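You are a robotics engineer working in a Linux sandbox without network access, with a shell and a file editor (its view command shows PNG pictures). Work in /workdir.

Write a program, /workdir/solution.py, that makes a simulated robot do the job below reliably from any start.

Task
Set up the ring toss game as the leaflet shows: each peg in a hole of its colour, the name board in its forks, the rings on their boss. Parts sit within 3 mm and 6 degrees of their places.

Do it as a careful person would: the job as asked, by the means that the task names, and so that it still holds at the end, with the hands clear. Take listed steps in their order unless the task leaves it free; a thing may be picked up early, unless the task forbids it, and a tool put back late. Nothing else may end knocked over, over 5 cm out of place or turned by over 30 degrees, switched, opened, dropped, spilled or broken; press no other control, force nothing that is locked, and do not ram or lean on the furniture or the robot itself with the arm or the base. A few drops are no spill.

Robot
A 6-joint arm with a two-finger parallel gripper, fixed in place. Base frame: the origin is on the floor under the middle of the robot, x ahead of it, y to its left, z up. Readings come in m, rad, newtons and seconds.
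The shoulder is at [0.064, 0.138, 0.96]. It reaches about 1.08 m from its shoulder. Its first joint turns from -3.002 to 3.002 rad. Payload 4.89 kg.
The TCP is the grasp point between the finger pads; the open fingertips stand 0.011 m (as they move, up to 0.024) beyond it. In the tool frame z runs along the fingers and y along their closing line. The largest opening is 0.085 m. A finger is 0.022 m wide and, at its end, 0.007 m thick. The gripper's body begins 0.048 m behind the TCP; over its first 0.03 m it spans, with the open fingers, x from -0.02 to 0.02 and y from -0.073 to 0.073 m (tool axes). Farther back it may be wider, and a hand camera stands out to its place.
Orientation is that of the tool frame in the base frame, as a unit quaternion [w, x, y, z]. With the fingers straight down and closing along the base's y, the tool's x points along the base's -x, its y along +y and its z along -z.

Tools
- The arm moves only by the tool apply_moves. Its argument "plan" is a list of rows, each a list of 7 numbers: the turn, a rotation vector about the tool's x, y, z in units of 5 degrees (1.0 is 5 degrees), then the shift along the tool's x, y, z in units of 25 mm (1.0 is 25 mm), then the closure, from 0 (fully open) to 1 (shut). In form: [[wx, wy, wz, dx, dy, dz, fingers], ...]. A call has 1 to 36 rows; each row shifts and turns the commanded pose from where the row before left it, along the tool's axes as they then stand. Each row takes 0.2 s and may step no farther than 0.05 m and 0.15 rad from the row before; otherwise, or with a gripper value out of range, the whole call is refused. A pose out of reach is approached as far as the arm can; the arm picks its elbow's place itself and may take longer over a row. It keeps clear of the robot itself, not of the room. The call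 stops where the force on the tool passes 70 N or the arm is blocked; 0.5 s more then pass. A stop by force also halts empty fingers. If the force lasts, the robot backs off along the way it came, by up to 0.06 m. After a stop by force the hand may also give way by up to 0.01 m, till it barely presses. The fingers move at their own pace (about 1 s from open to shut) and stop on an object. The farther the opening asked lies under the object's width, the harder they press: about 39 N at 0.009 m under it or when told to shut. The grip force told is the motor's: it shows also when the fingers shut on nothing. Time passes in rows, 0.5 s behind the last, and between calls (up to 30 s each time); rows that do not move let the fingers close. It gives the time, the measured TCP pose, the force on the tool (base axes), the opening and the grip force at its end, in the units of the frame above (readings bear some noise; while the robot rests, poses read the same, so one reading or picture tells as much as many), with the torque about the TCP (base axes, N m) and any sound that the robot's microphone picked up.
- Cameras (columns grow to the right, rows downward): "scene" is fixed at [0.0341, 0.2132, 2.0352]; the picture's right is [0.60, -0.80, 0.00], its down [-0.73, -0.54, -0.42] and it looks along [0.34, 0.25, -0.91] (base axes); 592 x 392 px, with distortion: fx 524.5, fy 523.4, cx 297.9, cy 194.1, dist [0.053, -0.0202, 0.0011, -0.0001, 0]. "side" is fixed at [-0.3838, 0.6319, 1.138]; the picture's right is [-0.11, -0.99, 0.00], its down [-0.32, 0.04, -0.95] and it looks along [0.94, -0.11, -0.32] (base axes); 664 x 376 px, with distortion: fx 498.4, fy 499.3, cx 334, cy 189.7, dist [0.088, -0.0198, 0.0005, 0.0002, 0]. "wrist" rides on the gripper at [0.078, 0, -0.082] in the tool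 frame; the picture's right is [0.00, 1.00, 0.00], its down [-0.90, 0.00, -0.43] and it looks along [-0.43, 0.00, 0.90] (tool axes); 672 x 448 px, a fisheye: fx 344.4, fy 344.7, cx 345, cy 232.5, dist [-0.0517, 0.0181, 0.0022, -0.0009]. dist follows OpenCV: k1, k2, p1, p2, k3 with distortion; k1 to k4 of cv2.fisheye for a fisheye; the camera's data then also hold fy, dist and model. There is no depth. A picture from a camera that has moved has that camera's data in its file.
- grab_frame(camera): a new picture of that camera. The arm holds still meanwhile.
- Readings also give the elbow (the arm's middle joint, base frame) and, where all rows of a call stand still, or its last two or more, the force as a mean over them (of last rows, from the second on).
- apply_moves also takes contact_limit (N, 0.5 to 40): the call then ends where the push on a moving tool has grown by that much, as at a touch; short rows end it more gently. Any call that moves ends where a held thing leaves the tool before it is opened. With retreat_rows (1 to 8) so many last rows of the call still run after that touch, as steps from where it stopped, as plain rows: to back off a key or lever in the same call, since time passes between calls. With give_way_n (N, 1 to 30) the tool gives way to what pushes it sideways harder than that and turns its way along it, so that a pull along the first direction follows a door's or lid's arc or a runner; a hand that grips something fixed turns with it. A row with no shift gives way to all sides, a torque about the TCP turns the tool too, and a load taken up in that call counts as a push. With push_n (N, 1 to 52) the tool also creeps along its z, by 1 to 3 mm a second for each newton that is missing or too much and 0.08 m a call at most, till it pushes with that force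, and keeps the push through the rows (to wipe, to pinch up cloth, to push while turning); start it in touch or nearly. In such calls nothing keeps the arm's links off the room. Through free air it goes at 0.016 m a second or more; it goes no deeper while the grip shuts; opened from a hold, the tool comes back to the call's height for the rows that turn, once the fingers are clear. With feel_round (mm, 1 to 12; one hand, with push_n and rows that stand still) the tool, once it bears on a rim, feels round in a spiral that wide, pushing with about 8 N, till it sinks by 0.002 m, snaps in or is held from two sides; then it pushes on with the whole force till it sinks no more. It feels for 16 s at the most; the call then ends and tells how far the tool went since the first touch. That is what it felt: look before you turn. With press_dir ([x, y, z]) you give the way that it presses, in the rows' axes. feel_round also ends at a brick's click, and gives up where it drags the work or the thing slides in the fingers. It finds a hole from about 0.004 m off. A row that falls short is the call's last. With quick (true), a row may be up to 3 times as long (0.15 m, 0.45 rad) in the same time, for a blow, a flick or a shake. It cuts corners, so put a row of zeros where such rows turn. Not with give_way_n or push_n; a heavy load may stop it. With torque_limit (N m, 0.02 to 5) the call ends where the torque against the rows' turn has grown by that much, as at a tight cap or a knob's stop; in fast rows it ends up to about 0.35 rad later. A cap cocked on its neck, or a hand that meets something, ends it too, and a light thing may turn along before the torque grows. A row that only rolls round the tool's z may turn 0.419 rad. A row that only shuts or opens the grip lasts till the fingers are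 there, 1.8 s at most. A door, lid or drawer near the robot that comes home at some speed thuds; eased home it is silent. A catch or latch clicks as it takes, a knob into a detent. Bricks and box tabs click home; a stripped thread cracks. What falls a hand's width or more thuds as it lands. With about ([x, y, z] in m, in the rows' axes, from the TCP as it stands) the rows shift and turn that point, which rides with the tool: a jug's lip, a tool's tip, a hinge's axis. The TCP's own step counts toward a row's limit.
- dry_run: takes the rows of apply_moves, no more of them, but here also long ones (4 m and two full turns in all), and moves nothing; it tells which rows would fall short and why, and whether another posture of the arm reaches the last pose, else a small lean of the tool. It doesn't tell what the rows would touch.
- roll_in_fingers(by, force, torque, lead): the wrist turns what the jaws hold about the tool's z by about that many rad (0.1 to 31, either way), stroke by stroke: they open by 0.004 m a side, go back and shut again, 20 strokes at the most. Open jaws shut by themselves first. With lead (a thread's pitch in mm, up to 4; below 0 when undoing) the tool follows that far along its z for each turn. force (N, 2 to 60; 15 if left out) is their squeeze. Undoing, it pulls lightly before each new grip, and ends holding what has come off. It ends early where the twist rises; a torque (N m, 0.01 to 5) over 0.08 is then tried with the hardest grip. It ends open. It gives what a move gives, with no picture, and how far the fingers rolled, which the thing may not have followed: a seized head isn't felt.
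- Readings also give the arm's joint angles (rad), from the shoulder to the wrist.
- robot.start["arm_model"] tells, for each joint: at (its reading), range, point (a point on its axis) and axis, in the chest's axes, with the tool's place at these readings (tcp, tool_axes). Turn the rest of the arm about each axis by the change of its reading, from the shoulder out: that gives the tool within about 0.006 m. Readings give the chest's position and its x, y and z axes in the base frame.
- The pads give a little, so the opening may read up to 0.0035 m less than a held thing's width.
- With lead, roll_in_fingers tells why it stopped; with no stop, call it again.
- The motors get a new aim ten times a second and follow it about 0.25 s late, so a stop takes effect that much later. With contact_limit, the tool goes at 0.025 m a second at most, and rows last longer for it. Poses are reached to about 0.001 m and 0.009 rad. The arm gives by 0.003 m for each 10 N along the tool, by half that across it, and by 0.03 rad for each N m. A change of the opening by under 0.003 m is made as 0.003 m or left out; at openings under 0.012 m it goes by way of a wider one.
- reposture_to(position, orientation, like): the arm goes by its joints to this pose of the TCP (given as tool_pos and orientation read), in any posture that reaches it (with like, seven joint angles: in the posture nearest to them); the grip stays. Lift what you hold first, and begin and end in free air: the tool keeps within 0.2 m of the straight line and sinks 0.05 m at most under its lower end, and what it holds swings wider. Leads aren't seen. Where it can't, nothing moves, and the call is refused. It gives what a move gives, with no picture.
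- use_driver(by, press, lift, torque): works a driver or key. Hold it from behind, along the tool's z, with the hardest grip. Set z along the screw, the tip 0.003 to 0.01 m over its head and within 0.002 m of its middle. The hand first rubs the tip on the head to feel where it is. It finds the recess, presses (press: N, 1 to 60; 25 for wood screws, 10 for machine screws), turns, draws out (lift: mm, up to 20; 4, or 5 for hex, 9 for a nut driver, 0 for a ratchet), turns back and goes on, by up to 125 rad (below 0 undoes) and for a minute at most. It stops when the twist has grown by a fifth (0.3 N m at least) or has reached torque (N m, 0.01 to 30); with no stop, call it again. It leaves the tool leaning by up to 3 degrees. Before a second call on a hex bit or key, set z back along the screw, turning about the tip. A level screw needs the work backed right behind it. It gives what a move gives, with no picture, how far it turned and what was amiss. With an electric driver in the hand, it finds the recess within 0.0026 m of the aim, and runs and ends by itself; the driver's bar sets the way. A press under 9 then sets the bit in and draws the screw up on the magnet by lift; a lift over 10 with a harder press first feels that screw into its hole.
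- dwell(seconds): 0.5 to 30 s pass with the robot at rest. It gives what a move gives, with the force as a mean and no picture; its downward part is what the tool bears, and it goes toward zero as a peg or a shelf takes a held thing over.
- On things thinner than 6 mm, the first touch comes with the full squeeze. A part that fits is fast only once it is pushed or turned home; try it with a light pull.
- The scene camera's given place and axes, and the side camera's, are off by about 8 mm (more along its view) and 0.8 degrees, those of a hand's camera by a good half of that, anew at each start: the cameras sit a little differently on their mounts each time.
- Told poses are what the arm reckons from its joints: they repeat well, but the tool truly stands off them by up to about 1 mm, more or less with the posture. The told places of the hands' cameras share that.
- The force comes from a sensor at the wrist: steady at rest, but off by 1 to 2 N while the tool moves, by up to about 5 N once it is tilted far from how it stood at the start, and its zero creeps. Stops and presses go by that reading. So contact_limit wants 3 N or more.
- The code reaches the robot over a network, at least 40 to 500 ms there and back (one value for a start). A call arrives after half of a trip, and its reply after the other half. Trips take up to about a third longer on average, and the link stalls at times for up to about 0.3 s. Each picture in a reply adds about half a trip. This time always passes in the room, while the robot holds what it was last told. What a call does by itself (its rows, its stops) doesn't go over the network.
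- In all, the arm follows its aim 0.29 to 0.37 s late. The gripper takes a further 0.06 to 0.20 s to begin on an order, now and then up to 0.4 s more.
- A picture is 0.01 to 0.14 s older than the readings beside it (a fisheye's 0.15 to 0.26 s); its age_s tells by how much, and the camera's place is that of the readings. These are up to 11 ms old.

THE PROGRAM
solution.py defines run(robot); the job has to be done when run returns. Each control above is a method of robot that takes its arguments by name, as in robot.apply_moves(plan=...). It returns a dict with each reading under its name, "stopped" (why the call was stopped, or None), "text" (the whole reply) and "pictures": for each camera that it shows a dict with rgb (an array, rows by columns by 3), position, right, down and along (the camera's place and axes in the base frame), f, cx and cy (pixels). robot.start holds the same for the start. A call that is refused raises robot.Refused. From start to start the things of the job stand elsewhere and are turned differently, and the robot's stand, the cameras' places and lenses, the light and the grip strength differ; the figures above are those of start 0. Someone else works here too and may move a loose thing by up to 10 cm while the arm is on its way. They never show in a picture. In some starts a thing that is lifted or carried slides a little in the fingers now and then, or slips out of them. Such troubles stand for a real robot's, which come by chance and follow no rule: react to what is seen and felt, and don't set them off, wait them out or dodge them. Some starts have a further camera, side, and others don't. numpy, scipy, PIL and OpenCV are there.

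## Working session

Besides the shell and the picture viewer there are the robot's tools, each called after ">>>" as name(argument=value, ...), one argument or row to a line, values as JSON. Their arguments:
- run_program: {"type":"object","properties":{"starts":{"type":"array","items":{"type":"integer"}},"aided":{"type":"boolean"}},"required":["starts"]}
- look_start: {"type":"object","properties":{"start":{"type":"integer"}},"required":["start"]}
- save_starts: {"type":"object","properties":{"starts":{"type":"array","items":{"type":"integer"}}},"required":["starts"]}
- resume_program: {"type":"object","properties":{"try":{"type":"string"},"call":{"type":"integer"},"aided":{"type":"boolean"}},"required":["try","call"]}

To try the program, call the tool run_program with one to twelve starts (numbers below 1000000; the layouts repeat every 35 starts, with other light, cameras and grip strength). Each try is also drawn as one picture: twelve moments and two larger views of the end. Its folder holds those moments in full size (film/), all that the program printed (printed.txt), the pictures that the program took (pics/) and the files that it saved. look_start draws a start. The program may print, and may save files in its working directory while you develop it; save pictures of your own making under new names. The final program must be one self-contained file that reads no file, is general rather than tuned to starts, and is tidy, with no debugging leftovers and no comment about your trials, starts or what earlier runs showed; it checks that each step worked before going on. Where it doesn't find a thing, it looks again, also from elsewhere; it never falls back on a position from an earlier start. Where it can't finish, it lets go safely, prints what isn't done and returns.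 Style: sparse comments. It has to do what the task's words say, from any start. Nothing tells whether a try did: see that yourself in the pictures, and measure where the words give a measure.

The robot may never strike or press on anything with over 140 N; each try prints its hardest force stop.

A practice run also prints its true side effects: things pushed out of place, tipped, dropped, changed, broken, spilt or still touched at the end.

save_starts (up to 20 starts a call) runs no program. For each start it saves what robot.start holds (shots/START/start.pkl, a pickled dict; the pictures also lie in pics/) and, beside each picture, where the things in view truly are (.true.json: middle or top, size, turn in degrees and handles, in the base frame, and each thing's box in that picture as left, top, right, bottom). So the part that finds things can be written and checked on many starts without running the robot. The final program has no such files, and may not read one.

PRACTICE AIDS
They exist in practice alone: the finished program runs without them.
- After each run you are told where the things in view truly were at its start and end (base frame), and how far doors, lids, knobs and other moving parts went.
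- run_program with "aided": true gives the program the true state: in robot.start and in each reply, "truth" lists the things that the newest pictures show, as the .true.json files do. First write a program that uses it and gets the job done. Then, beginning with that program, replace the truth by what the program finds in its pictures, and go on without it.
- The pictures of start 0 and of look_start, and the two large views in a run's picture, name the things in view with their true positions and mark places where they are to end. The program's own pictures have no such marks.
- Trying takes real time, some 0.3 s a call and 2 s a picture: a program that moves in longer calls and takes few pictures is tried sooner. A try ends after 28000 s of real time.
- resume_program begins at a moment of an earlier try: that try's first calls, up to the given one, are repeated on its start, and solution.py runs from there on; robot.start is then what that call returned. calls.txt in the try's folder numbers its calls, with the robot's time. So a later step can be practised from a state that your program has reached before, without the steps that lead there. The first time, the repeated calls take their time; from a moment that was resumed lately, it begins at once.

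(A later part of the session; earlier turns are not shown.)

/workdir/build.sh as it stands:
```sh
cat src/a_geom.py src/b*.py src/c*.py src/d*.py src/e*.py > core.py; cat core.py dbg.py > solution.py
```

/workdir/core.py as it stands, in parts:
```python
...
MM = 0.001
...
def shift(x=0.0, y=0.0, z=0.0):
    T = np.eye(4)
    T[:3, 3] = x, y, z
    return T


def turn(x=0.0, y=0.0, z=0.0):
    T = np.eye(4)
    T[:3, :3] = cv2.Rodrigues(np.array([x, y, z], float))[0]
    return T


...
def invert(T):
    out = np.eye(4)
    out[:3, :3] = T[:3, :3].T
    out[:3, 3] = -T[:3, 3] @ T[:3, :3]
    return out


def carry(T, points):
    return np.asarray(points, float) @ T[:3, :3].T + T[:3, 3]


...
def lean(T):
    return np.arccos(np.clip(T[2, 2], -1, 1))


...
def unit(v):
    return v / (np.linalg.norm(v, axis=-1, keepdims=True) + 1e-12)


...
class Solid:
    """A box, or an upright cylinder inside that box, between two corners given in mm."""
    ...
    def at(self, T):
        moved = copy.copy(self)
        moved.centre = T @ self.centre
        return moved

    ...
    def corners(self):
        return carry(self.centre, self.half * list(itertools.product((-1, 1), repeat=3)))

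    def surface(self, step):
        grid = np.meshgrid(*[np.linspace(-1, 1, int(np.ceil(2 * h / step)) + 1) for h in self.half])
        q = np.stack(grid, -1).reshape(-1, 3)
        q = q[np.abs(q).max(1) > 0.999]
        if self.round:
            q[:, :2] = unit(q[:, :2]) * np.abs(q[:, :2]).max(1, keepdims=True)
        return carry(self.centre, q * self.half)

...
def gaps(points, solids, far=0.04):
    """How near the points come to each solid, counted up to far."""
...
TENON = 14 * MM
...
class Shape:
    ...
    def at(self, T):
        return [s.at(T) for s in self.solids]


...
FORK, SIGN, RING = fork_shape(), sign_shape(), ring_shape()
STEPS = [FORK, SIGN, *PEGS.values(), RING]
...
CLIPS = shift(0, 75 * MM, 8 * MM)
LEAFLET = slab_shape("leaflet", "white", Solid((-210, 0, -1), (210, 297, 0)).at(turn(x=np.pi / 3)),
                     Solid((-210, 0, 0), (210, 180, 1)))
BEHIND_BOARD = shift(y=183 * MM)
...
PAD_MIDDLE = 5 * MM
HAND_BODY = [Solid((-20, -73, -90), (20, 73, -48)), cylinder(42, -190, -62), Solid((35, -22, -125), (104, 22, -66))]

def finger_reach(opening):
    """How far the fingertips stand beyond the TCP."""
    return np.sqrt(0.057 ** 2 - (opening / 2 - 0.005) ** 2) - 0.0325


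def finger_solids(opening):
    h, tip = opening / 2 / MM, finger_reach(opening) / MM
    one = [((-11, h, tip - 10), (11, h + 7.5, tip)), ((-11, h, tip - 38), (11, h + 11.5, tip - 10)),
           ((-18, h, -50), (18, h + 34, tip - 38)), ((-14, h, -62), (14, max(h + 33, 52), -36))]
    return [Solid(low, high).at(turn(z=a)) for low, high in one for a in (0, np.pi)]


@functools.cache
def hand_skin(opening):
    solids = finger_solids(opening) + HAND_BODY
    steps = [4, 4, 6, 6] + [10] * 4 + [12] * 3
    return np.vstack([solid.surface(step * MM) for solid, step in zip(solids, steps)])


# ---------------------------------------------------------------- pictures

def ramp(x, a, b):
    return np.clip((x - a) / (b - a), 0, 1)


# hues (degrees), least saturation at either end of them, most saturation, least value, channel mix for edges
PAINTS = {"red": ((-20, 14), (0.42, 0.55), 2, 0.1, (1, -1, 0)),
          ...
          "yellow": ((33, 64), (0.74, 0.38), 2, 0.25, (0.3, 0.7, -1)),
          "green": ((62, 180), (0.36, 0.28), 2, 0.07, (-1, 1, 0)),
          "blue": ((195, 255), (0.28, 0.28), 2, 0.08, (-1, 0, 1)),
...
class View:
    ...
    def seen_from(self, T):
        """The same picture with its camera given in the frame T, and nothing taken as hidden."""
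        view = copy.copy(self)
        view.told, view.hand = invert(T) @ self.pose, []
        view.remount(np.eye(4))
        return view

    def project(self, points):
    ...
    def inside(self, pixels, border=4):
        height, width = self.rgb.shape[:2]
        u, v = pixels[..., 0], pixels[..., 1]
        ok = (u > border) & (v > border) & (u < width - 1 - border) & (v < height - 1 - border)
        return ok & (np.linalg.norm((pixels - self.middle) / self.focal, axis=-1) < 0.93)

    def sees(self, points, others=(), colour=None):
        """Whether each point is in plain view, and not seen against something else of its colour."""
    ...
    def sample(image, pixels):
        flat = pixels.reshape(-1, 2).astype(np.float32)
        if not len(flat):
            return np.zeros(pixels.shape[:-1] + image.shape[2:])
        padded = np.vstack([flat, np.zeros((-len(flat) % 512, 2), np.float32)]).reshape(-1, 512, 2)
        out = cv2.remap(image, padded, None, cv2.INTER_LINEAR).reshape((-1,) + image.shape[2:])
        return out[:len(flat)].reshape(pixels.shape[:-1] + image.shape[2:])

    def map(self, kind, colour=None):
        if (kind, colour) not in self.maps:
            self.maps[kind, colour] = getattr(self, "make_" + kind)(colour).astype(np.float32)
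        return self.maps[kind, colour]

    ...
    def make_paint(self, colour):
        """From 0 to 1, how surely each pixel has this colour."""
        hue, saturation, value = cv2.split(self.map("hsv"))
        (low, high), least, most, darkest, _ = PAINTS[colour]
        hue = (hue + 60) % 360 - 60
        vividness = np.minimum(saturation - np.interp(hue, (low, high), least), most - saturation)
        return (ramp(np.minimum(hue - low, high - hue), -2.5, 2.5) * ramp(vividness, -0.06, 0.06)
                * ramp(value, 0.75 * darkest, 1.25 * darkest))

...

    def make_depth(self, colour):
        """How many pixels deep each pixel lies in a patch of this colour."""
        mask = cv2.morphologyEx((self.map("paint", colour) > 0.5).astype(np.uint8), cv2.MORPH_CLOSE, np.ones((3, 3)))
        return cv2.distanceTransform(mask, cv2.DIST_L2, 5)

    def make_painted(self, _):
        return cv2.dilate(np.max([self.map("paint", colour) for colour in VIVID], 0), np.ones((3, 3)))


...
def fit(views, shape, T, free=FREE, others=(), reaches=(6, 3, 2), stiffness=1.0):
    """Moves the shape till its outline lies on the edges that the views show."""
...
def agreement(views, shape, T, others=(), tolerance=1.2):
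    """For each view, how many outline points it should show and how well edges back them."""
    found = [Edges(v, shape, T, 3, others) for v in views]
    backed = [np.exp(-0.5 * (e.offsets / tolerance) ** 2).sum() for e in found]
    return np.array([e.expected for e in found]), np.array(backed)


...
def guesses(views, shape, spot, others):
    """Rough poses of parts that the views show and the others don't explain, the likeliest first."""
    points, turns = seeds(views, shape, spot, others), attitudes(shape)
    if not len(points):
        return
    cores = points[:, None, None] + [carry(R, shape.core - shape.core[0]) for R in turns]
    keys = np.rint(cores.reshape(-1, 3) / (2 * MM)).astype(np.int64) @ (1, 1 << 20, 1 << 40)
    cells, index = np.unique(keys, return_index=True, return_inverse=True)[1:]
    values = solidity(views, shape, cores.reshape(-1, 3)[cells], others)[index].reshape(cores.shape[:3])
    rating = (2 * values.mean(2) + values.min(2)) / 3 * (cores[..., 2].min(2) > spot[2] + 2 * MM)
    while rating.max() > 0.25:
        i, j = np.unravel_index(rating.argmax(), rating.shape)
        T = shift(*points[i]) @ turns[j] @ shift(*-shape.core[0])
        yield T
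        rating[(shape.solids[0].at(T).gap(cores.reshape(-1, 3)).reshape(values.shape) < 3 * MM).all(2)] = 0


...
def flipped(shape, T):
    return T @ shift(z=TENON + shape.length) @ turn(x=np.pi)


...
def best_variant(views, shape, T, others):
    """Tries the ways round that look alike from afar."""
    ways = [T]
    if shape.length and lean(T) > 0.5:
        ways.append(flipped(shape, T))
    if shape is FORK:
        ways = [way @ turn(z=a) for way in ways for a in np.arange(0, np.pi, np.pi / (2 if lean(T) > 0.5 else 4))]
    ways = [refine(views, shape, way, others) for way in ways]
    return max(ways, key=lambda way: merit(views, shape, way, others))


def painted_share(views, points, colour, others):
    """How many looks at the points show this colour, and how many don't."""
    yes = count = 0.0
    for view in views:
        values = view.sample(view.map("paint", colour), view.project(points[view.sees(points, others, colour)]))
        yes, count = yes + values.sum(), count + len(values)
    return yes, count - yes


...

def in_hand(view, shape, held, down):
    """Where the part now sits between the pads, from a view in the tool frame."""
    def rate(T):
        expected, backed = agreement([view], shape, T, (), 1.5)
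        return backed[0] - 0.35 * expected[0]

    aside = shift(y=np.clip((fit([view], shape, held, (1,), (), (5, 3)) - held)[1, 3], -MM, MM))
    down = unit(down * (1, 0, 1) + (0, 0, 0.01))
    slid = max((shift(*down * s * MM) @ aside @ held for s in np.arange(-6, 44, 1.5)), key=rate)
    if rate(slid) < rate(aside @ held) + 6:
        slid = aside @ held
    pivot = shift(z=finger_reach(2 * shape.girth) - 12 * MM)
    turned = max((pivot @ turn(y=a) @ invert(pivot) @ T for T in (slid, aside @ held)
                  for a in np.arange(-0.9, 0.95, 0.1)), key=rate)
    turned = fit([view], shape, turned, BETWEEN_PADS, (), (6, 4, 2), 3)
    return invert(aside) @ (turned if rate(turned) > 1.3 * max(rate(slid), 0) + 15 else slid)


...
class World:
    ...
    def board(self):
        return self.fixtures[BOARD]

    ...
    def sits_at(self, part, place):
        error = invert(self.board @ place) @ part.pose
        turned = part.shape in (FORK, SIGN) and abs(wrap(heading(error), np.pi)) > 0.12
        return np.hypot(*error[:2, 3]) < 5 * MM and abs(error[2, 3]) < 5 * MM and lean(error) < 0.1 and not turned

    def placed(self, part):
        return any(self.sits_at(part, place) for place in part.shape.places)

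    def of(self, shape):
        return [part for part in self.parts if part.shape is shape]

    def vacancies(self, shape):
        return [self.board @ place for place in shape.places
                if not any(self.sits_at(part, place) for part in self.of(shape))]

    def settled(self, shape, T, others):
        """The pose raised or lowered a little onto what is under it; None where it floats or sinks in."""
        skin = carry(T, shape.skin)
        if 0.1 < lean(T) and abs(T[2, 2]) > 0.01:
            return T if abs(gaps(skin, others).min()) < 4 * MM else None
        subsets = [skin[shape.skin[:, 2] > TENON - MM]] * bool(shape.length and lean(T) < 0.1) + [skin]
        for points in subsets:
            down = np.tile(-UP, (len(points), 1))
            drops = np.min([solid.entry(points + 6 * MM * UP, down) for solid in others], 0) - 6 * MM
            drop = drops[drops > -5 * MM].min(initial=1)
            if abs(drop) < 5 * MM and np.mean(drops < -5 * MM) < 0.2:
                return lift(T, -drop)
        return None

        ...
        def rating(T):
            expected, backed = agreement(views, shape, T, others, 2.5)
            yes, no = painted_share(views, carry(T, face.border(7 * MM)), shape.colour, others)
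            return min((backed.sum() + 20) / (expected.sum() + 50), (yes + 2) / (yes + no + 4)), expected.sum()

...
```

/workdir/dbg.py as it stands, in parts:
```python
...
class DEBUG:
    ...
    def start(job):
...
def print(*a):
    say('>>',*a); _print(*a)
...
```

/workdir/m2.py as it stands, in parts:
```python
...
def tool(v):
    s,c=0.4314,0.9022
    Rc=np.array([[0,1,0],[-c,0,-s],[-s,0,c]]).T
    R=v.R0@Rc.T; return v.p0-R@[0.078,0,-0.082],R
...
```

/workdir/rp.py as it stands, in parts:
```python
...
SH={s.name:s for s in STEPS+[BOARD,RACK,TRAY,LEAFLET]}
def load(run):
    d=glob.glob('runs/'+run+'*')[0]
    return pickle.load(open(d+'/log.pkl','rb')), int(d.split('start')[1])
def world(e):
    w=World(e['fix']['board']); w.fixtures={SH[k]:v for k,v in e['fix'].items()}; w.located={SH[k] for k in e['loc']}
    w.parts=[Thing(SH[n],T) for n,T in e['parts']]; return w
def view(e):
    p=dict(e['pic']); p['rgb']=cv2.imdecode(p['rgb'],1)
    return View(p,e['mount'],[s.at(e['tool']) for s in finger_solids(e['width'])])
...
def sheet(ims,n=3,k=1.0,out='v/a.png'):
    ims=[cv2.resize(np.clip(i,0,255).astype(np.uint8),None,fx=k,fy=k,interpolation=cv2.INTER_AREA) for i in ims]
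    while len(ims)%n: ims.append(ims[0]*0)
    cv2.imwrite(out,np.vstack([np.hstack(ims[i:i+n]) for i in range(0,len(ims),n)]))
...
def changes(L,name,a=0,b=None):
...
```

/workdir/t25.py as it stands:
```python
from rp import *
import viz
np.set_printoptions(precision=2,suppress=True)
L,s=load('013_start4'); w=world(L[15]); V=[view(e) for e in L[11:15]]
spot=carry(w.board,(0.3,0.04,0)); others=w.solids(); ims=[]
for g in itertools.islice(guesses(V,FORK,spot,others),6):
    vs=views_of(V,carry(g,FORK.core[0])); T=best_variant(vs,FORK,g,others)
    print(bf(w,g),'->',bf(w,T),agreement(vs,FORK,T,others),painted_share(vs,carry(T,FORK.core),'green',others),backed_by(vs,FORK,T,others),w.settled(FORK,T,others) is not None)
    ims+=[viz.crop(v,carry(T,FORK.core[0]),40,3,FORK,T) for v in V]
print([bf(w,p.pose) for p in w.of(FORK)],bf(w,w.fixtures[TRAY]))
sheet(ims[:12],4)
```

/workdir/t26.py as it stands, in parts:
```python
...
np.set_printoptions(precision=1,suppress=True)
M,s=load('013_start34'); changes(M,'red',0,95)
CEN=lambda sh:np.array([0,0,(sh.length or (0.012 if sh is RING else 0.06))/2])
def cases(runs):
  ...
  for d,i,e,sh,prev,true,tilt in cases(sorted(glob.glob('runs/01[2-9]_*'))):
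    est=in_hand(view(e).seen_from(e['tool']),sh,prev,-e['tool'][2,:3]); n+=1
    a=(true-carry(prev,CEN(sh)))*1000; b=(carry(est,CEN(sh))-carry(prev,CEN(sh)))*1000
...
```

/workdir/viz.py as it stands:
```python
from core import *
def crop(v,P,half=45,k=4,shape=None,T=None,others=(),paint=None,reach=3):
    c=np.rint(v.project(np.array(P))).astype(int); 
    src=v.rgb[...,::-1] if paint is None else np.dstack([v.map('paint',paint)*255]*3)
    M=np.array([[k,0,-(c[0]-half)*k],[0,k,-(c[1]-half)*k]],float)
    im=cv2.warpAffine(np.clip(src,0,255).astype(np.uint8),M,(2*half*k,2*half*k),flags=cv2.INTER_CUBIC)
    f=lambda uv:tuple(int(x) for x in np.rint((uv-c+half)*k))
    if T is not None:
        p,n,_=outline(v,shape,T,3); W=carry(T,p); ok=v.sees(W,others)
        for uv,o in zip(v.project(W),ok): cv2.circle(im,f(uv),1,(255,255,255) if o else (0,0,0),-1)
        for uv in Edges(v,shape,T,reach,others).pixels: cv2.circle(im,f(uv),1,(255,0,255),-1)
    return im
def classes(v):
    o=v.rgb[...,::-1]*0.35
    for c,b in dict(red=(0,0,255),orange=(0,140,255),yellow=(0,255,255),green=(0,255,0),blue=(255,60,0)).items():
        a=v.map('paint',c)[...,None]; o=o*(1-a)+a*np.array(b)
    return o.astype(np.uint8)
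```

```bash
cd /workdir && export OMP_NUM_THREADS=1 OPENBLAS_NUM_THREADS=1; cat > ed.py <<'EOF'
def sub(path,old,new):
    p='src/'+path+'.py'; s=open(p).read(); assert s.count(old)==1,(s.count(old),old); open(p,'w').write(s.replace(old,new))
def span(path,a,b,new):
    p='src/'+path+'.py'; s=open(p).read(); i=s.index(a); j=s.index(b,i) if b else len(s); open(p,'w').write(s[:i]+new+s[j:])
EOF
python3 - <<'EOF'
from ed import *
# hand
sub('b1_model',"Solid((-20, -73, -90), (20, 73, -48))","Solid((-20, -42, -90), (20, 42, -48))")
span('b1_model',"def finger_solids(",None,'''def finger_solids(opening):
    """Tip, pad and the three links behind them, for both fingers."""
    h, tip = opening / 2 / MM, finger_reach(opening) / MM
    joint, knuckle = np.array([0, h + 25.7, tip - 51]), np.array([0, min(55.5 + 0.3 * h, 62.5), -63 - 0.57 * h])
    link = joint - knuckle
    along = shift(*knuckle * MM) @ turn(x=np.arctan2(-link[1], link[2]))
    one = [Solid((-11, h, tip - 10), (11, h + 7.5, tip)), Solid((-11, h, tip - 38), (11, h + 11.5, tip - 10)),
           Solid((-18, h, -50), (18, h + 34, tip - 38)), Solid((-14, -12, 0), (14, 7, np.linalg.norm(link))).at(along),
           Solid((-14, 30, -95), (14, knuckle[1] + 7, knuckle[2]))]
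    return [solid.at(turn(z=a)) for solid in one for a in (0, np.pi)]


@functools.cache
def hand_skin(opening):
    solids = finger_solids(opening) + HAND_BODY
    steps = [4, 4, 6, 6] + [10] * 6 + [12] * 3
    return np.vstack([solid.surface(step * MM) for solid, step in zip(solids, steps)])


''')
# patches
span('b2_view',"    def make_depth(","    def make_painted",'''    def make_patch(self, colour):
        """The pixels of this colour, with highlights, print and the forks' dark slots filled in."""
        size = {"green": 15, "white": 9}.get(colour, 3)
        mask = (self.map("paint", colour) > 0.5).astype(np.uint8)
        return cv2.morphologyEx(mask, cv2.MORPH_CLOSE, np.ones((size, size)))

    def make_depth(self, colour):
        """How many pixels deep each pixel lies in a patch of this colour."""
        return cv2.distanceTransform(self.map("patch", colour).astype(np.uint8), cv2.DIST_L2, 5)

''')
sub('b4_find','values = view.sample(view.map("paint", colour), view.project(points[','values = view.sample(view.map("patch", colour), view.project(points[')
sub('b4_find','''(cores[..., 2].min(2) > spot[2] + 2 * MM)
''','''(cores[..., 2].min(2) > spot[2] + 2 * MM)
    rating[:, 0] *= 1.08
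''')
sub('b4_find','''        ways.append(flipped(shape, T))
    if shape is FORK:
        ways = [way @ turn(z=a) for way in ways for a in np.arange(0, np.pi, np.pi / (2 if lean(T) > 0.5 else 4))]
''','''        ways.append(flipped(shape, T))
    if shape.length and 0.09 < lean(T) < 0.8:
        ways.append(shift(*carry(T, shape.core[0]) - shape.core[0]))
    if shape is FORK:
        ways = [way @ turn(z=a) for way in ways for a in np.arange(0, np.pi, np.pi / (2 if lean(way) > 0.5 else 4))]
''')
span('b4_find',"def in_hand(",None,'''def silhouette(view, pieces):
    mask = np.zeros(view.rgb.shape[:2], np.uint8)
    for vertices in pieces:
        cv2.fillConvexPoly(mask, cv2.convexHull(np.rint(view.project(vertices)).astype(np.int32)), 1)
    return mask


def in_hand(view, shape, tool, held, others):
    """The part's pose in the tool frame, after it has slid down or swung between the pads."""
    alike = [s.corners() for s in others if s.colour == shape.colour and view.sees(s.centre[None, :3, 3])[0]]
    votes = (2 * view.map("patch", shape.colour) - 1) * (1 - silhouette(view, alike))
    bare = copy.copy(view)
    bare.hand = []

    def mask(T):
        return silhouette(view, [carry(tool @ T, vertices) for _, vertices in shape.pieces])

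    area = mask(held).sum() + 1

    def rate(T):
        if shape is SIGN:
            expected, backed = agreement([bare], shape, tool @ T, (), 1.5)
            return (backed[0] - 0.35 * expected[0]) / 200
        return (mask(T) * votes).sum() / area

    down = unit(-tool[2, :3] * (1, 0, 1) + (0, 0, 0.01))
    slides = [shift(*down * s * MM) @ held for s in np.arange(-6, 44)]
    slid = max(slides, key=rate)
    if rate(slid) < rate(held) + 0.1:
        slid = held
    pivot = shift(z=finger_reach(2 * shape.girth) - 12 * MM)
    swung = max((pivot @ turn(y=a) @ invert(pivot) @ T for T in (slid, held) for a in np.arange(-0.9, 0.92, 0.04)),
                key=rate)
    return swung if rate(swung) > rate(slid) + 0.2 else slid


''')
span('b5_world',"        skin = carry(T, shape.skin)\n        if 0.1 <","        for points in subsets",'''        skin = carry(T, shape.skin)
        body = skin[shape.skin[:, 2] > TENON - MM] if shape.length else skin
        if 0.1 < lean(T) and abs(T[2, 2]) > 0.01:
            return T if gaps(body, others).min() > -4 * MM and gaps(skin, others).min() < 4 * MM else None
''')
sub('b5_world',"for points in subsets:","for points in (body, skin) if lean(T) < 0.1 else (skin,):")
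sub('b5_world',"abs(error[2, 3]) < 5 * MM","abs(error[2, 3]) < 3.5 * MM")
sub('b5_world','''    def vacancies(''','''    def complete(self):
        return all(len(self.of(shape)) == len(shape.places) for shape in STEPS)

    def vacancies(''')
EOF
sh build.sh; python3 t25.py | head -3 | cut -c1-250
python3 - <<'EOF'
s=open('t26.py').read()
s=s.replace("est=in_hand(view(e).seen_from(e['tool']),sh,prev,-e['tool'][2,:3]); n+=1","est=in_hand(view(e),sh,e['tool'],prev,world(e).solids()); n+=1")
s=s.replace("M,s=load('013_start34'); changes(M,'red',0,95)\n","")
open('t26.py','w').write(s)
EOF
time python3 t26.py
```

```text
xyz [270.9  71.8  12. ] axis [0. 0. 1.] -> xyz [271.4  73.8   8.2] axis [0. 0. 1.] (array([71, 63, 90, 70]), array([49.61, 44.66, 74.27, 56.29])) (np.float32(20.0), np.float32(0.0)) True True
xyz [273.9  62.6   2.4] axis [-0.09  0.33  0.94] -> xyz [271.3  73.8   8. ] axis [0. 0. 1.] (array([71, 62, 91, 70]), array([50.17, 43.65, 73.93, 57.27])) (np.float32(20.0), np.float32(0.0)) True True
xyz [268.5  86.1   2.4] axis [ 0.09 -0.33  0.94] -> xyz [271.3  73.8   7.5] axis [0. 0. 1.] (array([71, 62, 90, 70]), array([51.52, 44.22, 73.39, 59.32])) (np.float32(20.0), np.float32(0.0)) True True
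012_start0 18 fork true [ 0.3  0.3 -0.7] est [-0.1  0.  18. ] tilt 0 0 0
012_start0 19 fork true [ 0.5  0.3 -1.1] est [-0.1  0.  19. ] tilt 0 0 0
012_start0 23 fork true [ 0.4  0.4 -0.6] est [ 0.  0. 17.] tilt 0 0 0
012_start0 24 fork true [-0.1  0.1 -1.3] est [-0.  0. 19.] tilt 0 0 0
012_start0 31 name true [-0.7 -0.5 -1.8] est [0. 0. 9.] tilt 0 0 0
012_start0 32 name true [-0.4 -0.3 -1.6] est [0. 0. 6.] tilt 0 0 0
012_start0 40 blue true [ 0.3 -0.1 -1. ] est [ 0.2  0.  37. ] tilt 0 0 0
012_start0 57 yell true [ 0.1  0.9 -0.6] est [-0.  0. 12.] tilt 0 0 0
012_start0 58 yell true [ 0.4  0.4 -1.3] est [-0.2  0.  43. ] tilt 0 0 0
012_start0 62 yell true [ 0.4  0.2 -0.8] est [ 0.  0. 10.] tilt 0 0 0
012_start0 63 yell true [-0.2  1.2 -0.6] est [ 0.1  0.  43. ] tilt 0 0 0
012_start0 67 yell true [-0.3  1.1 -0.8] est [0. 0. 7.] tilt 0 0 0
012_start0 68 yell true [ 0.3  0.5 -0.4] est [ 0.  0. 11.] tilt 0 0 0
012_start1 19 fork true [-0.2  0.1  1.7] est [ 0.  0. 17.] tilt 0 0 0
012_start1 23 fork true [ 0.3 -0.3  1. ] est [-0.  0. 15.] tilt 0 0 0
012_start1 31 name true [-0.1 -0.4  0.1] est [0. 0. 3.] tilt 0 0 0
012_start1 32 name true [0.6 0.  0. ] est [0. 0. 5.] tilt 0 0 0
012_start1 58 yell true [-0.3 -0.2  3.4] est [-0.1  0.  43. ] tilt 0 0 0
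012_start1 63 yell true [-0.1 -0.5  0.9] est [-0.  0. 12.] tilt 0 0 0
012_start1 68 yell true [ 0.5 -0.   1.1] est [ 0.  0. 17.] tilt 0 0 0
012_start1 121 ring true [ 0.6 -0.6  1. ] est [-0.1  0.  43. ] tilt 0 0 0
013_start13 24 fork true [ 0.5  0.7 -1.3] est [-0.1  0.  20. ] tilt 0 0 0
013_start13 25 fork true [ 1.2  0.2 -1.6] est [-0.  0. 22.] tilt 0 0 0
013_start15 24 fork true [-0.  -0.5  5.8] est [-0.  0. 22.] tilt 0 0 0
013_start15 31 name true [-0.3  0.1 -0.7] est [ 0.  0. 20.] tilt 0 0 0
013_start15 58 yell true [-0.9  0.4  0.4] est [-0.2  0.  39. ] tilt 0 0 0
013_start15 63 yell true [-0.8 -0.4 -0.4] est [ 0.1  0.  43. ] tilt 0 0 0
013_start15 68 yell true [-0.3 -0.2  0.2] est [-0.  0. 12.] tilt 0 0 0
013_start15 105 ring true [-0.  -0.1  1. ] est [ 0.2  0.  43. ] tilt 0 0 0
013_start15 110 ring true [ 0.1 -0.2  0.3] est [-0.1  0.  43. ] tilt 0 0 0
013_start20 18 fork true [-1.1  0.1 -0.9] est [ 0.1  0.  14. ] tilt 0 0 0
013_start20 19 fork true [-0.8  0.1 -0.6] est [-0.  0. 20.] tilt 0 0 0
013_start20 41 fork true [ 0.7  0.3 -0.3] est [-0.  0. 17.] tilt 0 0 0
013_start22 18 fork true [-0.5 -0.4 -0.7] est [-0.  0. 16.] tilt 1 0 0
013_start22 23 fork true [-0.  -0.6 -0.4] est [-0.1  0.  18. ] tilt 0 0 0
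013_start22 24 fork true [-0.6 -0.4 -0.7] est [-0.3  0.  19. ] tilt 1 1 1
013_start22 45 blue true [ 0.2 -0.4 -0.5] est [ 6.7  0.  25.1] tilt 0 0 0
013_start22 50 blue true [-0.8 -0.5 -0.5] est [ 5.3  0.  20.3] tilt 0 0 0
013_start22 57 yell true [-0.1  0.1 -0.7] est [ 0.  0. 10.] tilt 0 0 0
013_start22 58 yell true [-0.3  0.2 -0.3] est [ 0.2  0.  43. ] tilt 0 0 0
013_start22 62 yell true [-0.5 -0.1 -1.1] est [-0.  0.  9.] tilt 0 0 0
013_start22 63 yell true [-0.2  0.2 -1.2] est [ 0.1  0.  43. ] tilt 0 0 0
013_start22 67 yell true [-0.1 -0.4 -0.5] est [ 7.8  0.  29. ] tilt 0 0 0
013_start22 68 yell true [ 0.3 -0.1 -0.5] est [ 7.7  0.  29. ] tilt 0 0 0
013_start22 76 red  true [-0.9 -0.1  1. ] est [-4.   0.  22.1] tilt 0 0 35
013_start22 77 red  true [-0.4 -0.3  0.6] est [12.4  0.  21.7] tilt 0 0 0
013_start22 113 ring true [-0.7 -0.5  0.4] est [ 0.2  0.  43. ] tilt 0 0 0
013_start27 18 fork true [0.7 0.2 0.2] est [ 0.1  0.  21. ] tilt 0 0 0
013_start27 19 fork true [ 0.  -0.6  0.6] est [ 0.1  0.  18. ] tilt 0 0 0
013_start27 68 yell true [0.7 0.7 0.2] est [ 0.1  0.  39. ] tilt 0 0 0
013_start27 73 yell true [0.6 0.5 0.4] est [-0.  0. 11.] tilt 0 0 0
013_start34 18 fork true [-1.1  0.5  0.2] est [-0.1  0.  20. ] tilt 0 0 0
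013_start34 19 fork true [-0.5 -0.  -0.6] est [ 0.7  0.  20. ] tilt 2 2 2
013_start34 26 fork true [ 0.1 -0.1  0.6] est [-30.2   0.   30.6] tilt 90 90 90
013_start34 49 name true [-0.4  0.4 -1.5] est [0. 0. 8.] tilt 0 0 0
013_start34 57 blue true [-0.8  0.3  0.6] est [-0.1  0.  43. ] tilt 0 0 0
013_start34 62 blue true [-0.5  0.1 -0.1] est [-0.3  0.  41. ] tilt 0 0 0
013_start34 75 yell true [-1.1  0.3  0.1] est [-0.1  0.  42. ] tilt 0 0 0
013_start34 80 yell true [0.1 0.3 0.2] est [ 0.1  0.  43. ] tilt 0 0 0
013_start34 85 yell true [-0.3  0.4  0.4] est [-0.1  0.  41. ] tilt 0 0 0
013_start34 113 red  true [9.8 0.4 5.4] est [0. 0. 0.] tilt 21 156 156
013_start34 119 red  true [14.6  0.3  7.4] est [2.9 0.  4.1] tilt 0 156 156
013_start34 120 red  true [15.9  0.6  8.3] est [0. 0. 0.] tilt 66 90 90
013_start4 18 fork true [-0.1 -1.  -0.7] est [ 0.  0. 20.] tilt 0 0 0
013_start4 19 fork true [ 0.  -1.2 -1.1] est [ 0.  0. 19.] tilt 0 0 0
013_start9 19 fork true [-0.   0.6  1.2] est [ 0.7  0.  19. ] tilt 2 2 2
013_start9 23 fork true [ 0.9 -0.1  0.9] est [ 0.  0. 22.] tilt 0 0 0
013_start9 32 name true [-0.3  0.1  1.2] est [-0.  0. -3.] tilt 0 0 0
013_start9 58 yell true [-0.1 -0.1  0.1] est [ 0.1  0.  38. ] tilt 0 0 0
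013_start9 63 yell true [0.3 0.6 0. ] est [ 0.3  0.  42. ] tilt 0 0 0
013_start9 67 yell true [ 0.3 -0.5  0.5] est [-0.  0.  8.] tilt 0 0 0
260
real	0m17.500s
user	0m16.121s
sys	0m1.163s
```

```bash
cd /workdir && export OMP_NUM_THREADS=1; cat > t27.py <<'EOF'
from rp import *
import viz
ims=[];ims2=[]
for r,i in (('012_start0',18),('012_start0',40),('012_start0',63),('013_start22',45),('013_start22',77),('013_start15',24),('013_start15',31)):
    L,s=load(r); e=L[i]; v=view(e); v.hand=[]; sh=SH[e['held'][0]]; T=e['tool']@invert(e['held'][1]); P=carry(e['tool'],[0,0,0.012])
    ims.append(viz.crop(v,P,100,1,sh,T)); ims2.append(viz.crop(v,P,100,1,paint=sh.colour))
sheet(ims+ims2,7,1.0)
EOF
python3 t27.py
```

```text
(no output)
```

View /workdir/v/a.png

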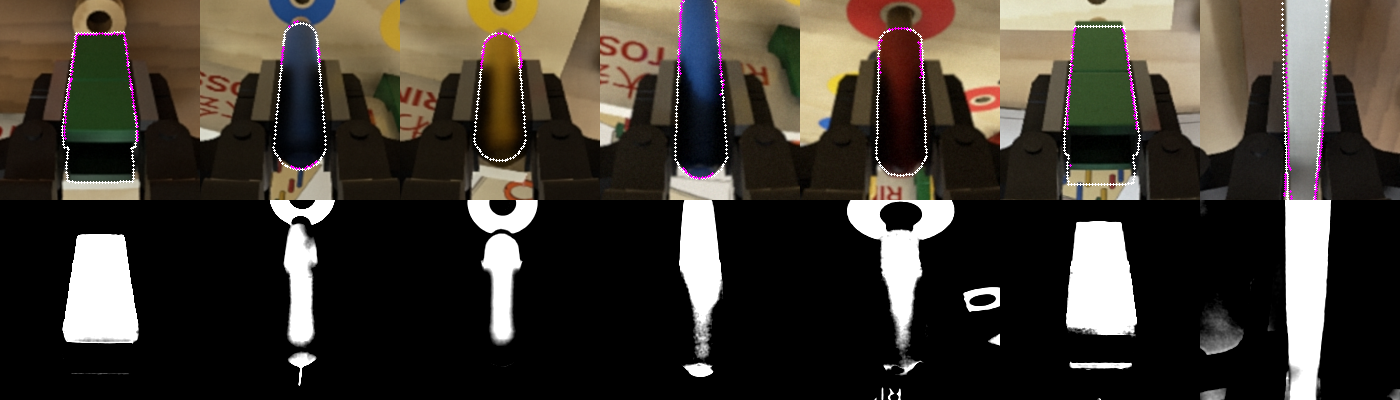

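```bash
cd /workdir && export OMP_NUM_THREADS=1 OPENBLAS_NUM_THREADS=1; python3 - <<'EOF'
from ed import *
span('b4_find',"def in_hand(",None,'''def in_hand(view, shape, tool, held, others):
    """The part's pose in the tool frame, after it may have slid down or swung between the pads."""
    alike = [s.corners() for s in others if s.colour == shape.colour and view.sees(s.centre[None, :3, 3])[0]]
    patch, lit = view.map("patch", shape.colour), ramp(view.map("hsv")[..., 2], 0.15, 0.3)
    votes = patch * (1 - silhouette(view, alike)) - (1 - patch) * lit

    def mask(T):
        return silhouette(view, [carry(tool @ T, vertices) for _, vertices in shape.pieces])

    def rate(T):
        return max(cv2.sumElems(mask(shift(y=y * MM) @ T) * votes)[0] for y in (-0.7, 0, 0.7)) / area

    area = mask(held).sum() + 1
    down = unit(-tool[2, :3] * (1, 0, 1) + (0, 0, 0.01))
    slid = max((shift(*down * s * MM) @ held for s in np.arange(-6, 44)), key=rate)
    gain=rate(slid)-rate(held)
    if rate(slid) < rate(held) + 0.08:
        slid = held
    pivot = shift(z=finger_reach(2 * shape.girth) - 12 * MM)
    swings = (pivot @ turn(y=a) @ invert(pivot) @ T for T in (slid, held) for a in np.arange(-0.9, 0.92, 0.04))
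    swung = max(swings, key=rate)
    in_hand.g=(gain,rate(swung)-rate(slid))
    return swung if rate(swung) > rate(slid) + 0.12 else slid


''')
sub('b1_model','''Solid((-210, 0, -1), (210, 297, 0)).at(turn(x=np.pi / 3)),
                     Solid((-210, 0, 0), (210, 180, 1)))''','''Solid((-210, 0, -1), (210, 297, 0), colour="white").at(turn(x=np.pi / 3)),
                     Solid((-210, 0, 0), (210, 180, 1)))''')
EOF
sh build.sh; cat > t28.py <<'EOF'
from t26 import *
from collections import defaultdict
R=defaultdict(list)
for d,i,e,sh,prev,true,tilt in cases(sorted(glob.glob('runs/01[2-9]_*'))):
    if sh is RING or abs(tilt-np.degrees(lean(e['tool']@prev)))>10: continue
    v=view(e); so=world(e).solids(); down=unit(-e['tool'][2,:3]*(1,0,1)); T=shift(*down*((true-carry(prev,CEN(sh)))@down))@prev
    for k,pr in (('0',prev),('6',shift(*-down*.006)@T),('15',shift(*-down*.015)@T),('rot',shift(z=.012)@turn(y=.3*(-1)**i)@shift(z=-.012)@T)):
        if k!='0' and i%3: continue
        est=in_hand(v,sh,e['tool'],pr,so); err=np.linalg.norm((est-T)[:3,3])*1000
        R[sh.name[:4],k].append((err,*in_hand.g))
        if k=='0' and err>3: print(d[5:],i,sh.name,(est-T)[:3,3]*1000,np.round(in_hand.g,2).tolist())
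for k in sorted(R):
    a=np.array(R[k]); print(k,len(a),'err med/max',np.median(a[:,0]).round(1),a[:,0].max().round(1),'>4:',(a[:,0]>4).sum(),'gain',np.percentile(a[:,1],(0,50,100)).round(2).tolist(),'swing',np.percentile(a[:,2],(0,50,100)).round(2).tolist())
EOF
time python3 t28.py
```

```text
012_start1 58 yellow peg [ 0.   0.  -3.4] [0.04, 0.01]
013_start15 31 name board [-0.   0.  -5.3] [0.1, 0.05]
013_start15 32 name board [ 5.   0.  -6.5] [0.08, 0.55]
013_start20 49 name board [4.5 0.  0.4] [0.07, 0.12]
013_start34 26 fork [-30.    0.   30.4] [0.26, 0.01]
('blue', '0') 47 err med/max 0.4 1.3 >4: 0 gain [0.0, 0.01, 0.02] swing [0.0, 0.01, 0.07]
('blue', '15') 16 err med/max 1.0 2.0 >4: 0 gain [0.2, 0.31, 0.35] swing [0.0, 0.01, 0.05]
('blue', '6') 16 err med/max 1.0 14.9 >4: 2 gain [0.06, 0.13, 0.16] swing [0.0, 0.01, 0.15]
('blue', 'rot') 16 err med/max 2.7 19.7 >4: 6 gain [0.0, 0.04, 0.07] swing [0.01, 0.17, 0.21]
('fork', '0') 51 err med/max 0.6 42.7 >4: 1 gain [0.0, 0.02, 0.26] swing [-0.0, 0.02, 0.07]
('fork', '15') 20 err med/max 2.5 11.0 >4: 4 gain [0.25, 0.32, 0.55] swing [0.0, 0.02, 0.04]
('fork', '6') 20 err med/max 3.0 11.0 >4: 5 gain [0.08, 0.14, 0.22] swing [-0.0, 0.02, 0.05]
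('fork', 'rot') 20 err med/max 8.0 19.6 >4: 13 gain [0.0, 0.04, 0.19] swing [-0.0, 0.13, 0.25]
('name', '0') 16 err med/max 1.3 8.2 >4: 3 gain [0.0, 0.05, 0.1] swing [0.0, 0.04, 0.55]
('name', '15') 3 err med/max 15.0 15.0 >4: 2 gain [0.01, 0.02, 0.11] swing [-0.0, 0.01, 0.03]
('name', '6') 3 err med/max 6.0 6.0 >4: 3 gain [0.01, 0.01, 0.02] swing [0.0, 0.01, 0.01]
('name', 'rot') 3 err med/max 2.1 16.5 >4: 1 gain [0.11, 0.15, 0.21] swing [0.08, 0.15, 0.18]
('red ', '0') 56 err med/max 0.6 1.6 >4: 0 gain [0.0, 0.01, 0.07] swing [-0.01, 0.01, 0.08]
('red ', '15') 18 err med/max 1.0 2.0 >4: 0 gain [0.16, 0.39, 0.67] swing [-0.01, 0.0, 0.05]
('red ', '6') 18 err med/max 1.5 6.0 >4: 5 gain [0.04, 0.15, 0.3] swing [-0.01, 0.01, 0.08]
('red ', 'rot') 18 err med/max 3.5 45.7 >4: 9 gain [0.0, 0.03, 0.25] swing [-0.0, 0.15, 0.38]
('yell', '0') 43 err med/max 0.4 3.4 >4: 0 gain [0.0, 0.03, 0.06] swing [-0.0, 0.01, 0.02]
('yell', '15') 15 err med/max 4.0 7.0 >4: 8 gain [0.3, 0.39, 0.44] swing [0.0, 0.02, 0.03]
('yell', '6') 15 err med/max 4.0 7.0 >4: 8 gain [0.09, 0.17, 0.23] swing [0.0, 0.02, 0.04]
('yell', 'rot') 15 err med/max 15.0 53.8 >4: 11 gain [0.0, 0.04, 0.11] swing [0.01, 0.09, 0.19]
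real	0m41.686s
user	0m40.740s
sys	0m0.557s
```

```bash
cd /workdir && export OMP_NUM_THREADS=1; cat > t27.py <<'EOF'
from rp import *
import viz
ims=[];ims2=[]
for r,i in (('013_start34',25),('013_start34',26),('013_start15',32),('013_start20',49)):
    L,s=load(r); e=L[i]; v=view(e); v.hand=[]; sh=SH[e['held'][0]]; T=e['tool']@invert(e['held'][1]); P=carry(e['tool'],[0,0,0.012])
    ims.append(viz.crop(v,P,170,1,sh,T)); ims2.append(viz.crop(v,P,170,1,paint=sh.colour))
sheet(ims+ims2,4,1.0)
EOF
python3 t27.py
```

```text
(no output)
```

View /workdir/v/a.png

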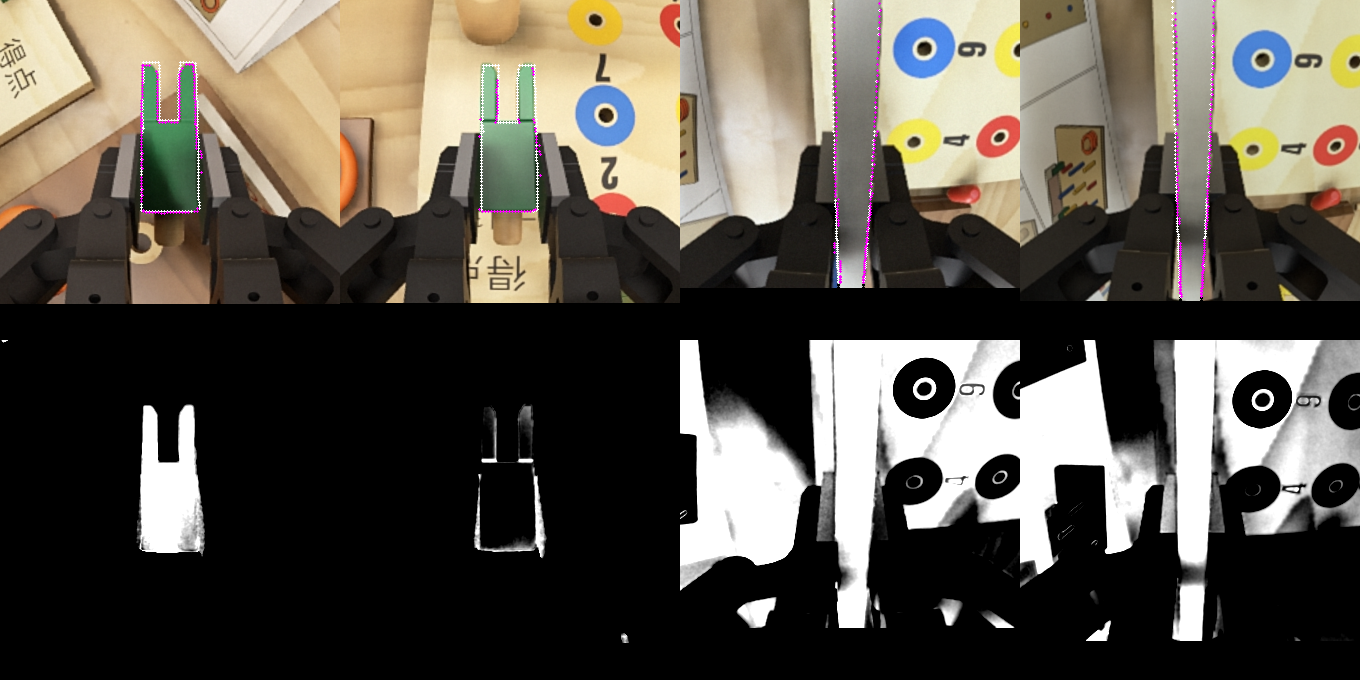

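```bash
cd /workdir && export OMP_NUM_THREADS=1 OPENBLAS_NUM_THREADS=1; cat > t29.py <<'EOF'
from rp import *
import t11
# saturation of greenish pixels on the table, away from forks
for s in range(35):
    st=tr.start(s); W=t11.world(s); o=[]
    for c,p in st['pictures'].items():
        v=View(p); g=np.stack(np.meshgrid(np.arange(-.42,.45,.002),np.arange(-.15,.17,.002),[0.01]),-1).reshape(-1,3); P=carry(W.board,g)
        P=np.vstack([P,carry(W.board@shift(y=.22)@turn(x=np.pi/3),np.stack(np.meshgrid(np.arange(-.15,.15,.002),np.arange(0.03,.26,.002),[0]),-1).reshape(-1,3))])
        uv=v.project(P); ok=v.inside(uv); h=v.sample(v.map('hsv'),uv[ok]) if ok.any() else np.zeros((1,3))
        hsv=v.map('hsv')[uv[ok,1].astype(int),uv[ok,0].astype(int)]
        m=(hsv[:,0]>100)&(hsv[:,0]<175)&(hsv[:,2]>.15)
        if c=='wrist': o.append([int((m&(hsv[:,1]>a)&(hsv[:,1]<.28)).sum()) for a in (0.05,.08,.12,.16)])
    print(s,o[0],end=' ')
EOF
python3 t29.py; python3 - <<'EOF'
from ed import *
span('b4_find',"def in_hand(",None,'''def in_hand(view, shape, tool, held, others):
    """The part's pose in the tool frame, after it may have slid down or swung between the pads."""
    alike = [s.corners() for s in others if s.colour == shape.colour and view.sees(s.centre[None, :3, 3])[0]]
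    patch, lit = view.map("patch", shape.colour), ramp(view.map("hsv")[..., 2], 0.15, 0.3)
    votes = (patch * (1 - silhouette(view, alike)) - (1 - patch) * lit) * (shape is not SIGN)
    view = view.seen_from(tool)
    aside = shift(y=np.clip((fit([view], shape, held, (1,), (), (5, 3)) - held)[1, 3], -MM, MM))

    def measure(T):
        mask = silhouette(view, [carry(aside @ T, vertices) for _, vertices in shape.pieces])
        (expected,), (backed,) = agreement([view], shape, aside @ T, (), 1.5)
        return np.array([(mask * votes).sum(), backed - 0.35 * expected]), np.array([mask.sum(), expected])

    def rate(T):
        return (measure(T)[0] / scale).sum()

    scale = measure(held)[1] + 1
    down = unit(-tool[2, :3] * (1, 0, 1) + (0, 0, 0.01))
    slid = max((shift(*down * s * MM) @ held for s in np.arange(-6, 44, 1.5)), key=rate)
    gain=rate(slid)-rate(held)
    if rate(slid) < rate(held) + 0.15:
        slid = held
    pivot = shift(z=finger_reach(2 * shape.girth) - 12 * MM)
    swings = (pivot @ turn(y=a) @ invert(pivot) @ T for T in (slid, held) for a in np.arange(-0.9, 0.92, 0.04))
    swung = max(swings, key=rate)
    in_hand.g=(gain,rate(swung)-rate(slid))
    return swung if rate(swung) > rate(slid) + 0.25 else slid


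''')
sub('b2_view','"green": ((62, 180), (0.36, 0.28), 2','"green": ((62, 180), (0.36, 0.25, 0.15, 0.15, 0.25), 2')
sub('b2_view','np.interp(hue, (low, high), least)','np.interp(hue, np.linspace(low, high, len(least)), least)')
sub('b2_view','least saturation at either end of them','least saturation across them')
EOF
sh build.sh; echo; python3 t28.py
```

```text
0 [6, 5, 5, 5] 1 [0, 0, 0, 0] 2 [3, 3, 3, 3] 3 [0, 0, 0, 0] 4 [0, 0, 0, 0] 5 [20, 20, 20, 20] 6 [2, 1, 0, 0] 7 [25, 25, 25, 25] 8 [8, 8, 8, 8] 9 [13, 13, 13, 13] 10 [0, 0, 0, 0] 11 [0, 0, 0, 0] 12 [50, 21, 19, 19] 13 [20, 20, 20, 20] 14 [20, 20, 20, 20] 15 [52, 45, 31, 19] 16 [16, 15, 15, 15] 17 [0, 0, 0, 0] 18 [0, 0, 0, 0] 19 [12, 2, 0, 0] 20 [1, 0, 0, 0] 21 [5, 4, 0, 0] 22 [10, 8, 8, 8] 23 [14, 10, 8, 7] 24 [5, 5, 5, 5] 25 [0, 0, 0, 0] 26 [29, 29, 29, 29] 27 [64, 60, 60, 60] 28 [8, 8, 8, 8] 29 [4, 4, 4, 4] 30 [3, 0, 0, 0] 31 [13, 13, 13, 13] 32 [0, 0, 0, 0] 33 [21, 21, 21, 21] 34 [1, 0, 0, 0] 
012_start0 62 yellow peg [0.  0.  3.8] [0.15, -0.03]
012_start1 58 yellow peg [ 0.   0.  -3.4] [0.14, 0.06]
('blue', '0') 47 err med/max 0.4 1.3 >4: 0 gain [0.0, 0.0, 0.05] swing [-0.07, -0.0, 0.08]
('blue', '15') 16 err med/max 0.0 3.0 >4: 0 gain [0.29, 0.5, 0.6] swing [-0.05, -0.01, 0.12]
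('blue', '6') 16 err med/max 0.0 6.0 >4: 1 gain [0.13, 0.28, 0.34] swing [-0.05, -0.01, 0.25]
('blue', 'rot') 16 err med/max 0.1 29.0 >4: 5 gain [0.0, 0.07, 0.3] swing [0.05, 0.27, 0.6]
('fork', '0') 51 err med/max 0.6 1.7 >4: 0 gain [0.0, 0.0, 0.35] swing [-0.05, 0.04, 0.2]
('fork', '15') 20 err med/max 0.8 1.5 >4: 0 gain [0.45, 0.56, 0.9] swing [-0.0, 0.03, 0.06]
('fork', '6') 20 err med/max 0.8 3.0 >4: 0 gain [0.21, 0.3, 0.45] swing [-0.01, 0.03, 0.1]
('fork', 'rot') 20 err med/max 1.7 15.5 >4: 3 gain [0.0, 0.08, 0.38] swing [-0.02, 0.32, 0.5]
('name', '0') 16 err med/max 0.8 1.9 >4: 0 gain [0.0, 0.02, 0.14] swing [-0.04, 0.01, 0.06]
('name', '15') 3 err med/max 7.5 15.0 >4: 3 gain [0.13, 0.23, 0.31] swing [-0.02, 0.02, 0.05]
('name', '6') 3 err med/max 6.0 6.0 >4: 2 gain [0.0, 0.08, 0.37] swing [-0.03, -0.01, 0.0]
('name', 'rot') 3 err med/max 7.5 8.2 >4: 2 gain [0.0, 0.01, 0.05] swing [0.05, 0.07, 0.39]
('red ', '0') 56 err med/max 0.6 2.5 >4: 0 gain [0.0, 0.01, 0.34] swing [-0.08, 0.03, 0.13]
('red ', '15') 18 err med/max 1.5 3.0 >4: 0 gain [0.17, 0.68, 1.19] swing [-0.04, 0.01, 0.05]
('red ', '6') 18 err med/max 1.5 3.0 >4: 0 gain [0.2, 0.36, 0.95] swing [-0.05, 0.01, 0.04]
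('red ', 'rot') 18 err med/max 1.6 20.4 >4: 7 gain [0.02, 0.15, 0.47] swing [0.01, 0.26, 0.85]
('yell', '0') 43 err med/max 0.4 3.8 >4: 0 gain [0.0, 0.03, 0.15] swing [-0.03, 0.02, 0.09]
('yell', '15') 15 err med/max 1.5 7.5 >4: 1 gain [0.49, 0.64, 0.74] swing [-0.03, -0.02, 0.08]
('yell', '6') 15 err med/max 1.5 3.0 >4: 0 gain [0.25, 0.34, 0.43] swing [-0.04, -0.0, 0.02]
('yell', 'rot') 15 err med/max 16.6 26.4 >4: 15 gain [0.05, 0.17, 0.35] swing [-0.06, 0.08, 0.27]
```

```bash
cd /workdir && export OMP_NUM_THREADS=1 OPENBLAS_NUM_THREADS=1; cat > t30.py <<'EOF'
from rp import *
from collections import defaultdict
R=defaultdict(list)
for d in sorted(glob.glob('runs/01[2-9]_*')):
    L,s=load(d[5:])
    for l in open(d+'/trace.txt'):
        if ' take ' not in l: continue
        i=int(l.split()[1][1:])
        if i>=len(L): continue
        e=L[i]; w=world(e); v=view(e); sh=[k for k in STEPS if k.name in l][0]
        p=min([p for p in w.of(sh) if not w.placed(p)],key=lambda p:np.linalg.norm((p.middle-e['tool'][:3,3])[:2]))
        o=[]
        for dx in (0,0.006,0.03):
            ex,b=agreement([v],sh,shift(dx,dx*.3)@p.pose,w.solids(p),2.0); o.append(b[0]/(ex[0]+1e-9))
        R[sh.name].append((ex[0],*o))
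for k,a in R.items():
    a=np.array(a); print(k,len(a),'exp',a[:,0].min(),'true',np.sort(a[:,1])[:5].round(2),'6mm',np.sort(a[:,2])[-3:].round(2),'30mm',np.sort(a[:,3])[-3:].round(2))
EOF
python3 t30.py
```

```text
fork 50 exp 35.0 true [0.74 0.76 0.76 0.78 0.81] 6mm [0.44 0.45 0.45] 30mm [0.09 0.1  0.1 ]
name board 8 exp 148.0 true [0.94 0.95 0.97 0.97 0.97] 6mm [0. 0. 0.] 30mm [0. 0. 0.]
blue peg 24 exp 45.0 true [0.8  0.81 0.85 0.85 0.87] 6mm [0.06 0.07 0.07] 30mm [0. 0. 0.]
yellow peg 22 exp 39.0 true [0.86 0.87 0.88 0.89 0.9 ] 6mm [0.09 0.09 0.1 ] 30mm [0. 0. 0.]
red peg 29 exp 24.0 true [0.5  0.84 0.84 0.86 0.87] 6mm [0.2  0.31 0.41] 30mm [0.02 0.1  0.17]
ring 24 exp 91.0 true [0.86 0.91 0.92 0.96 0.97] 6mm [0.22 0.23 0.23] 30mm [0.03 0.03 0.03]
```

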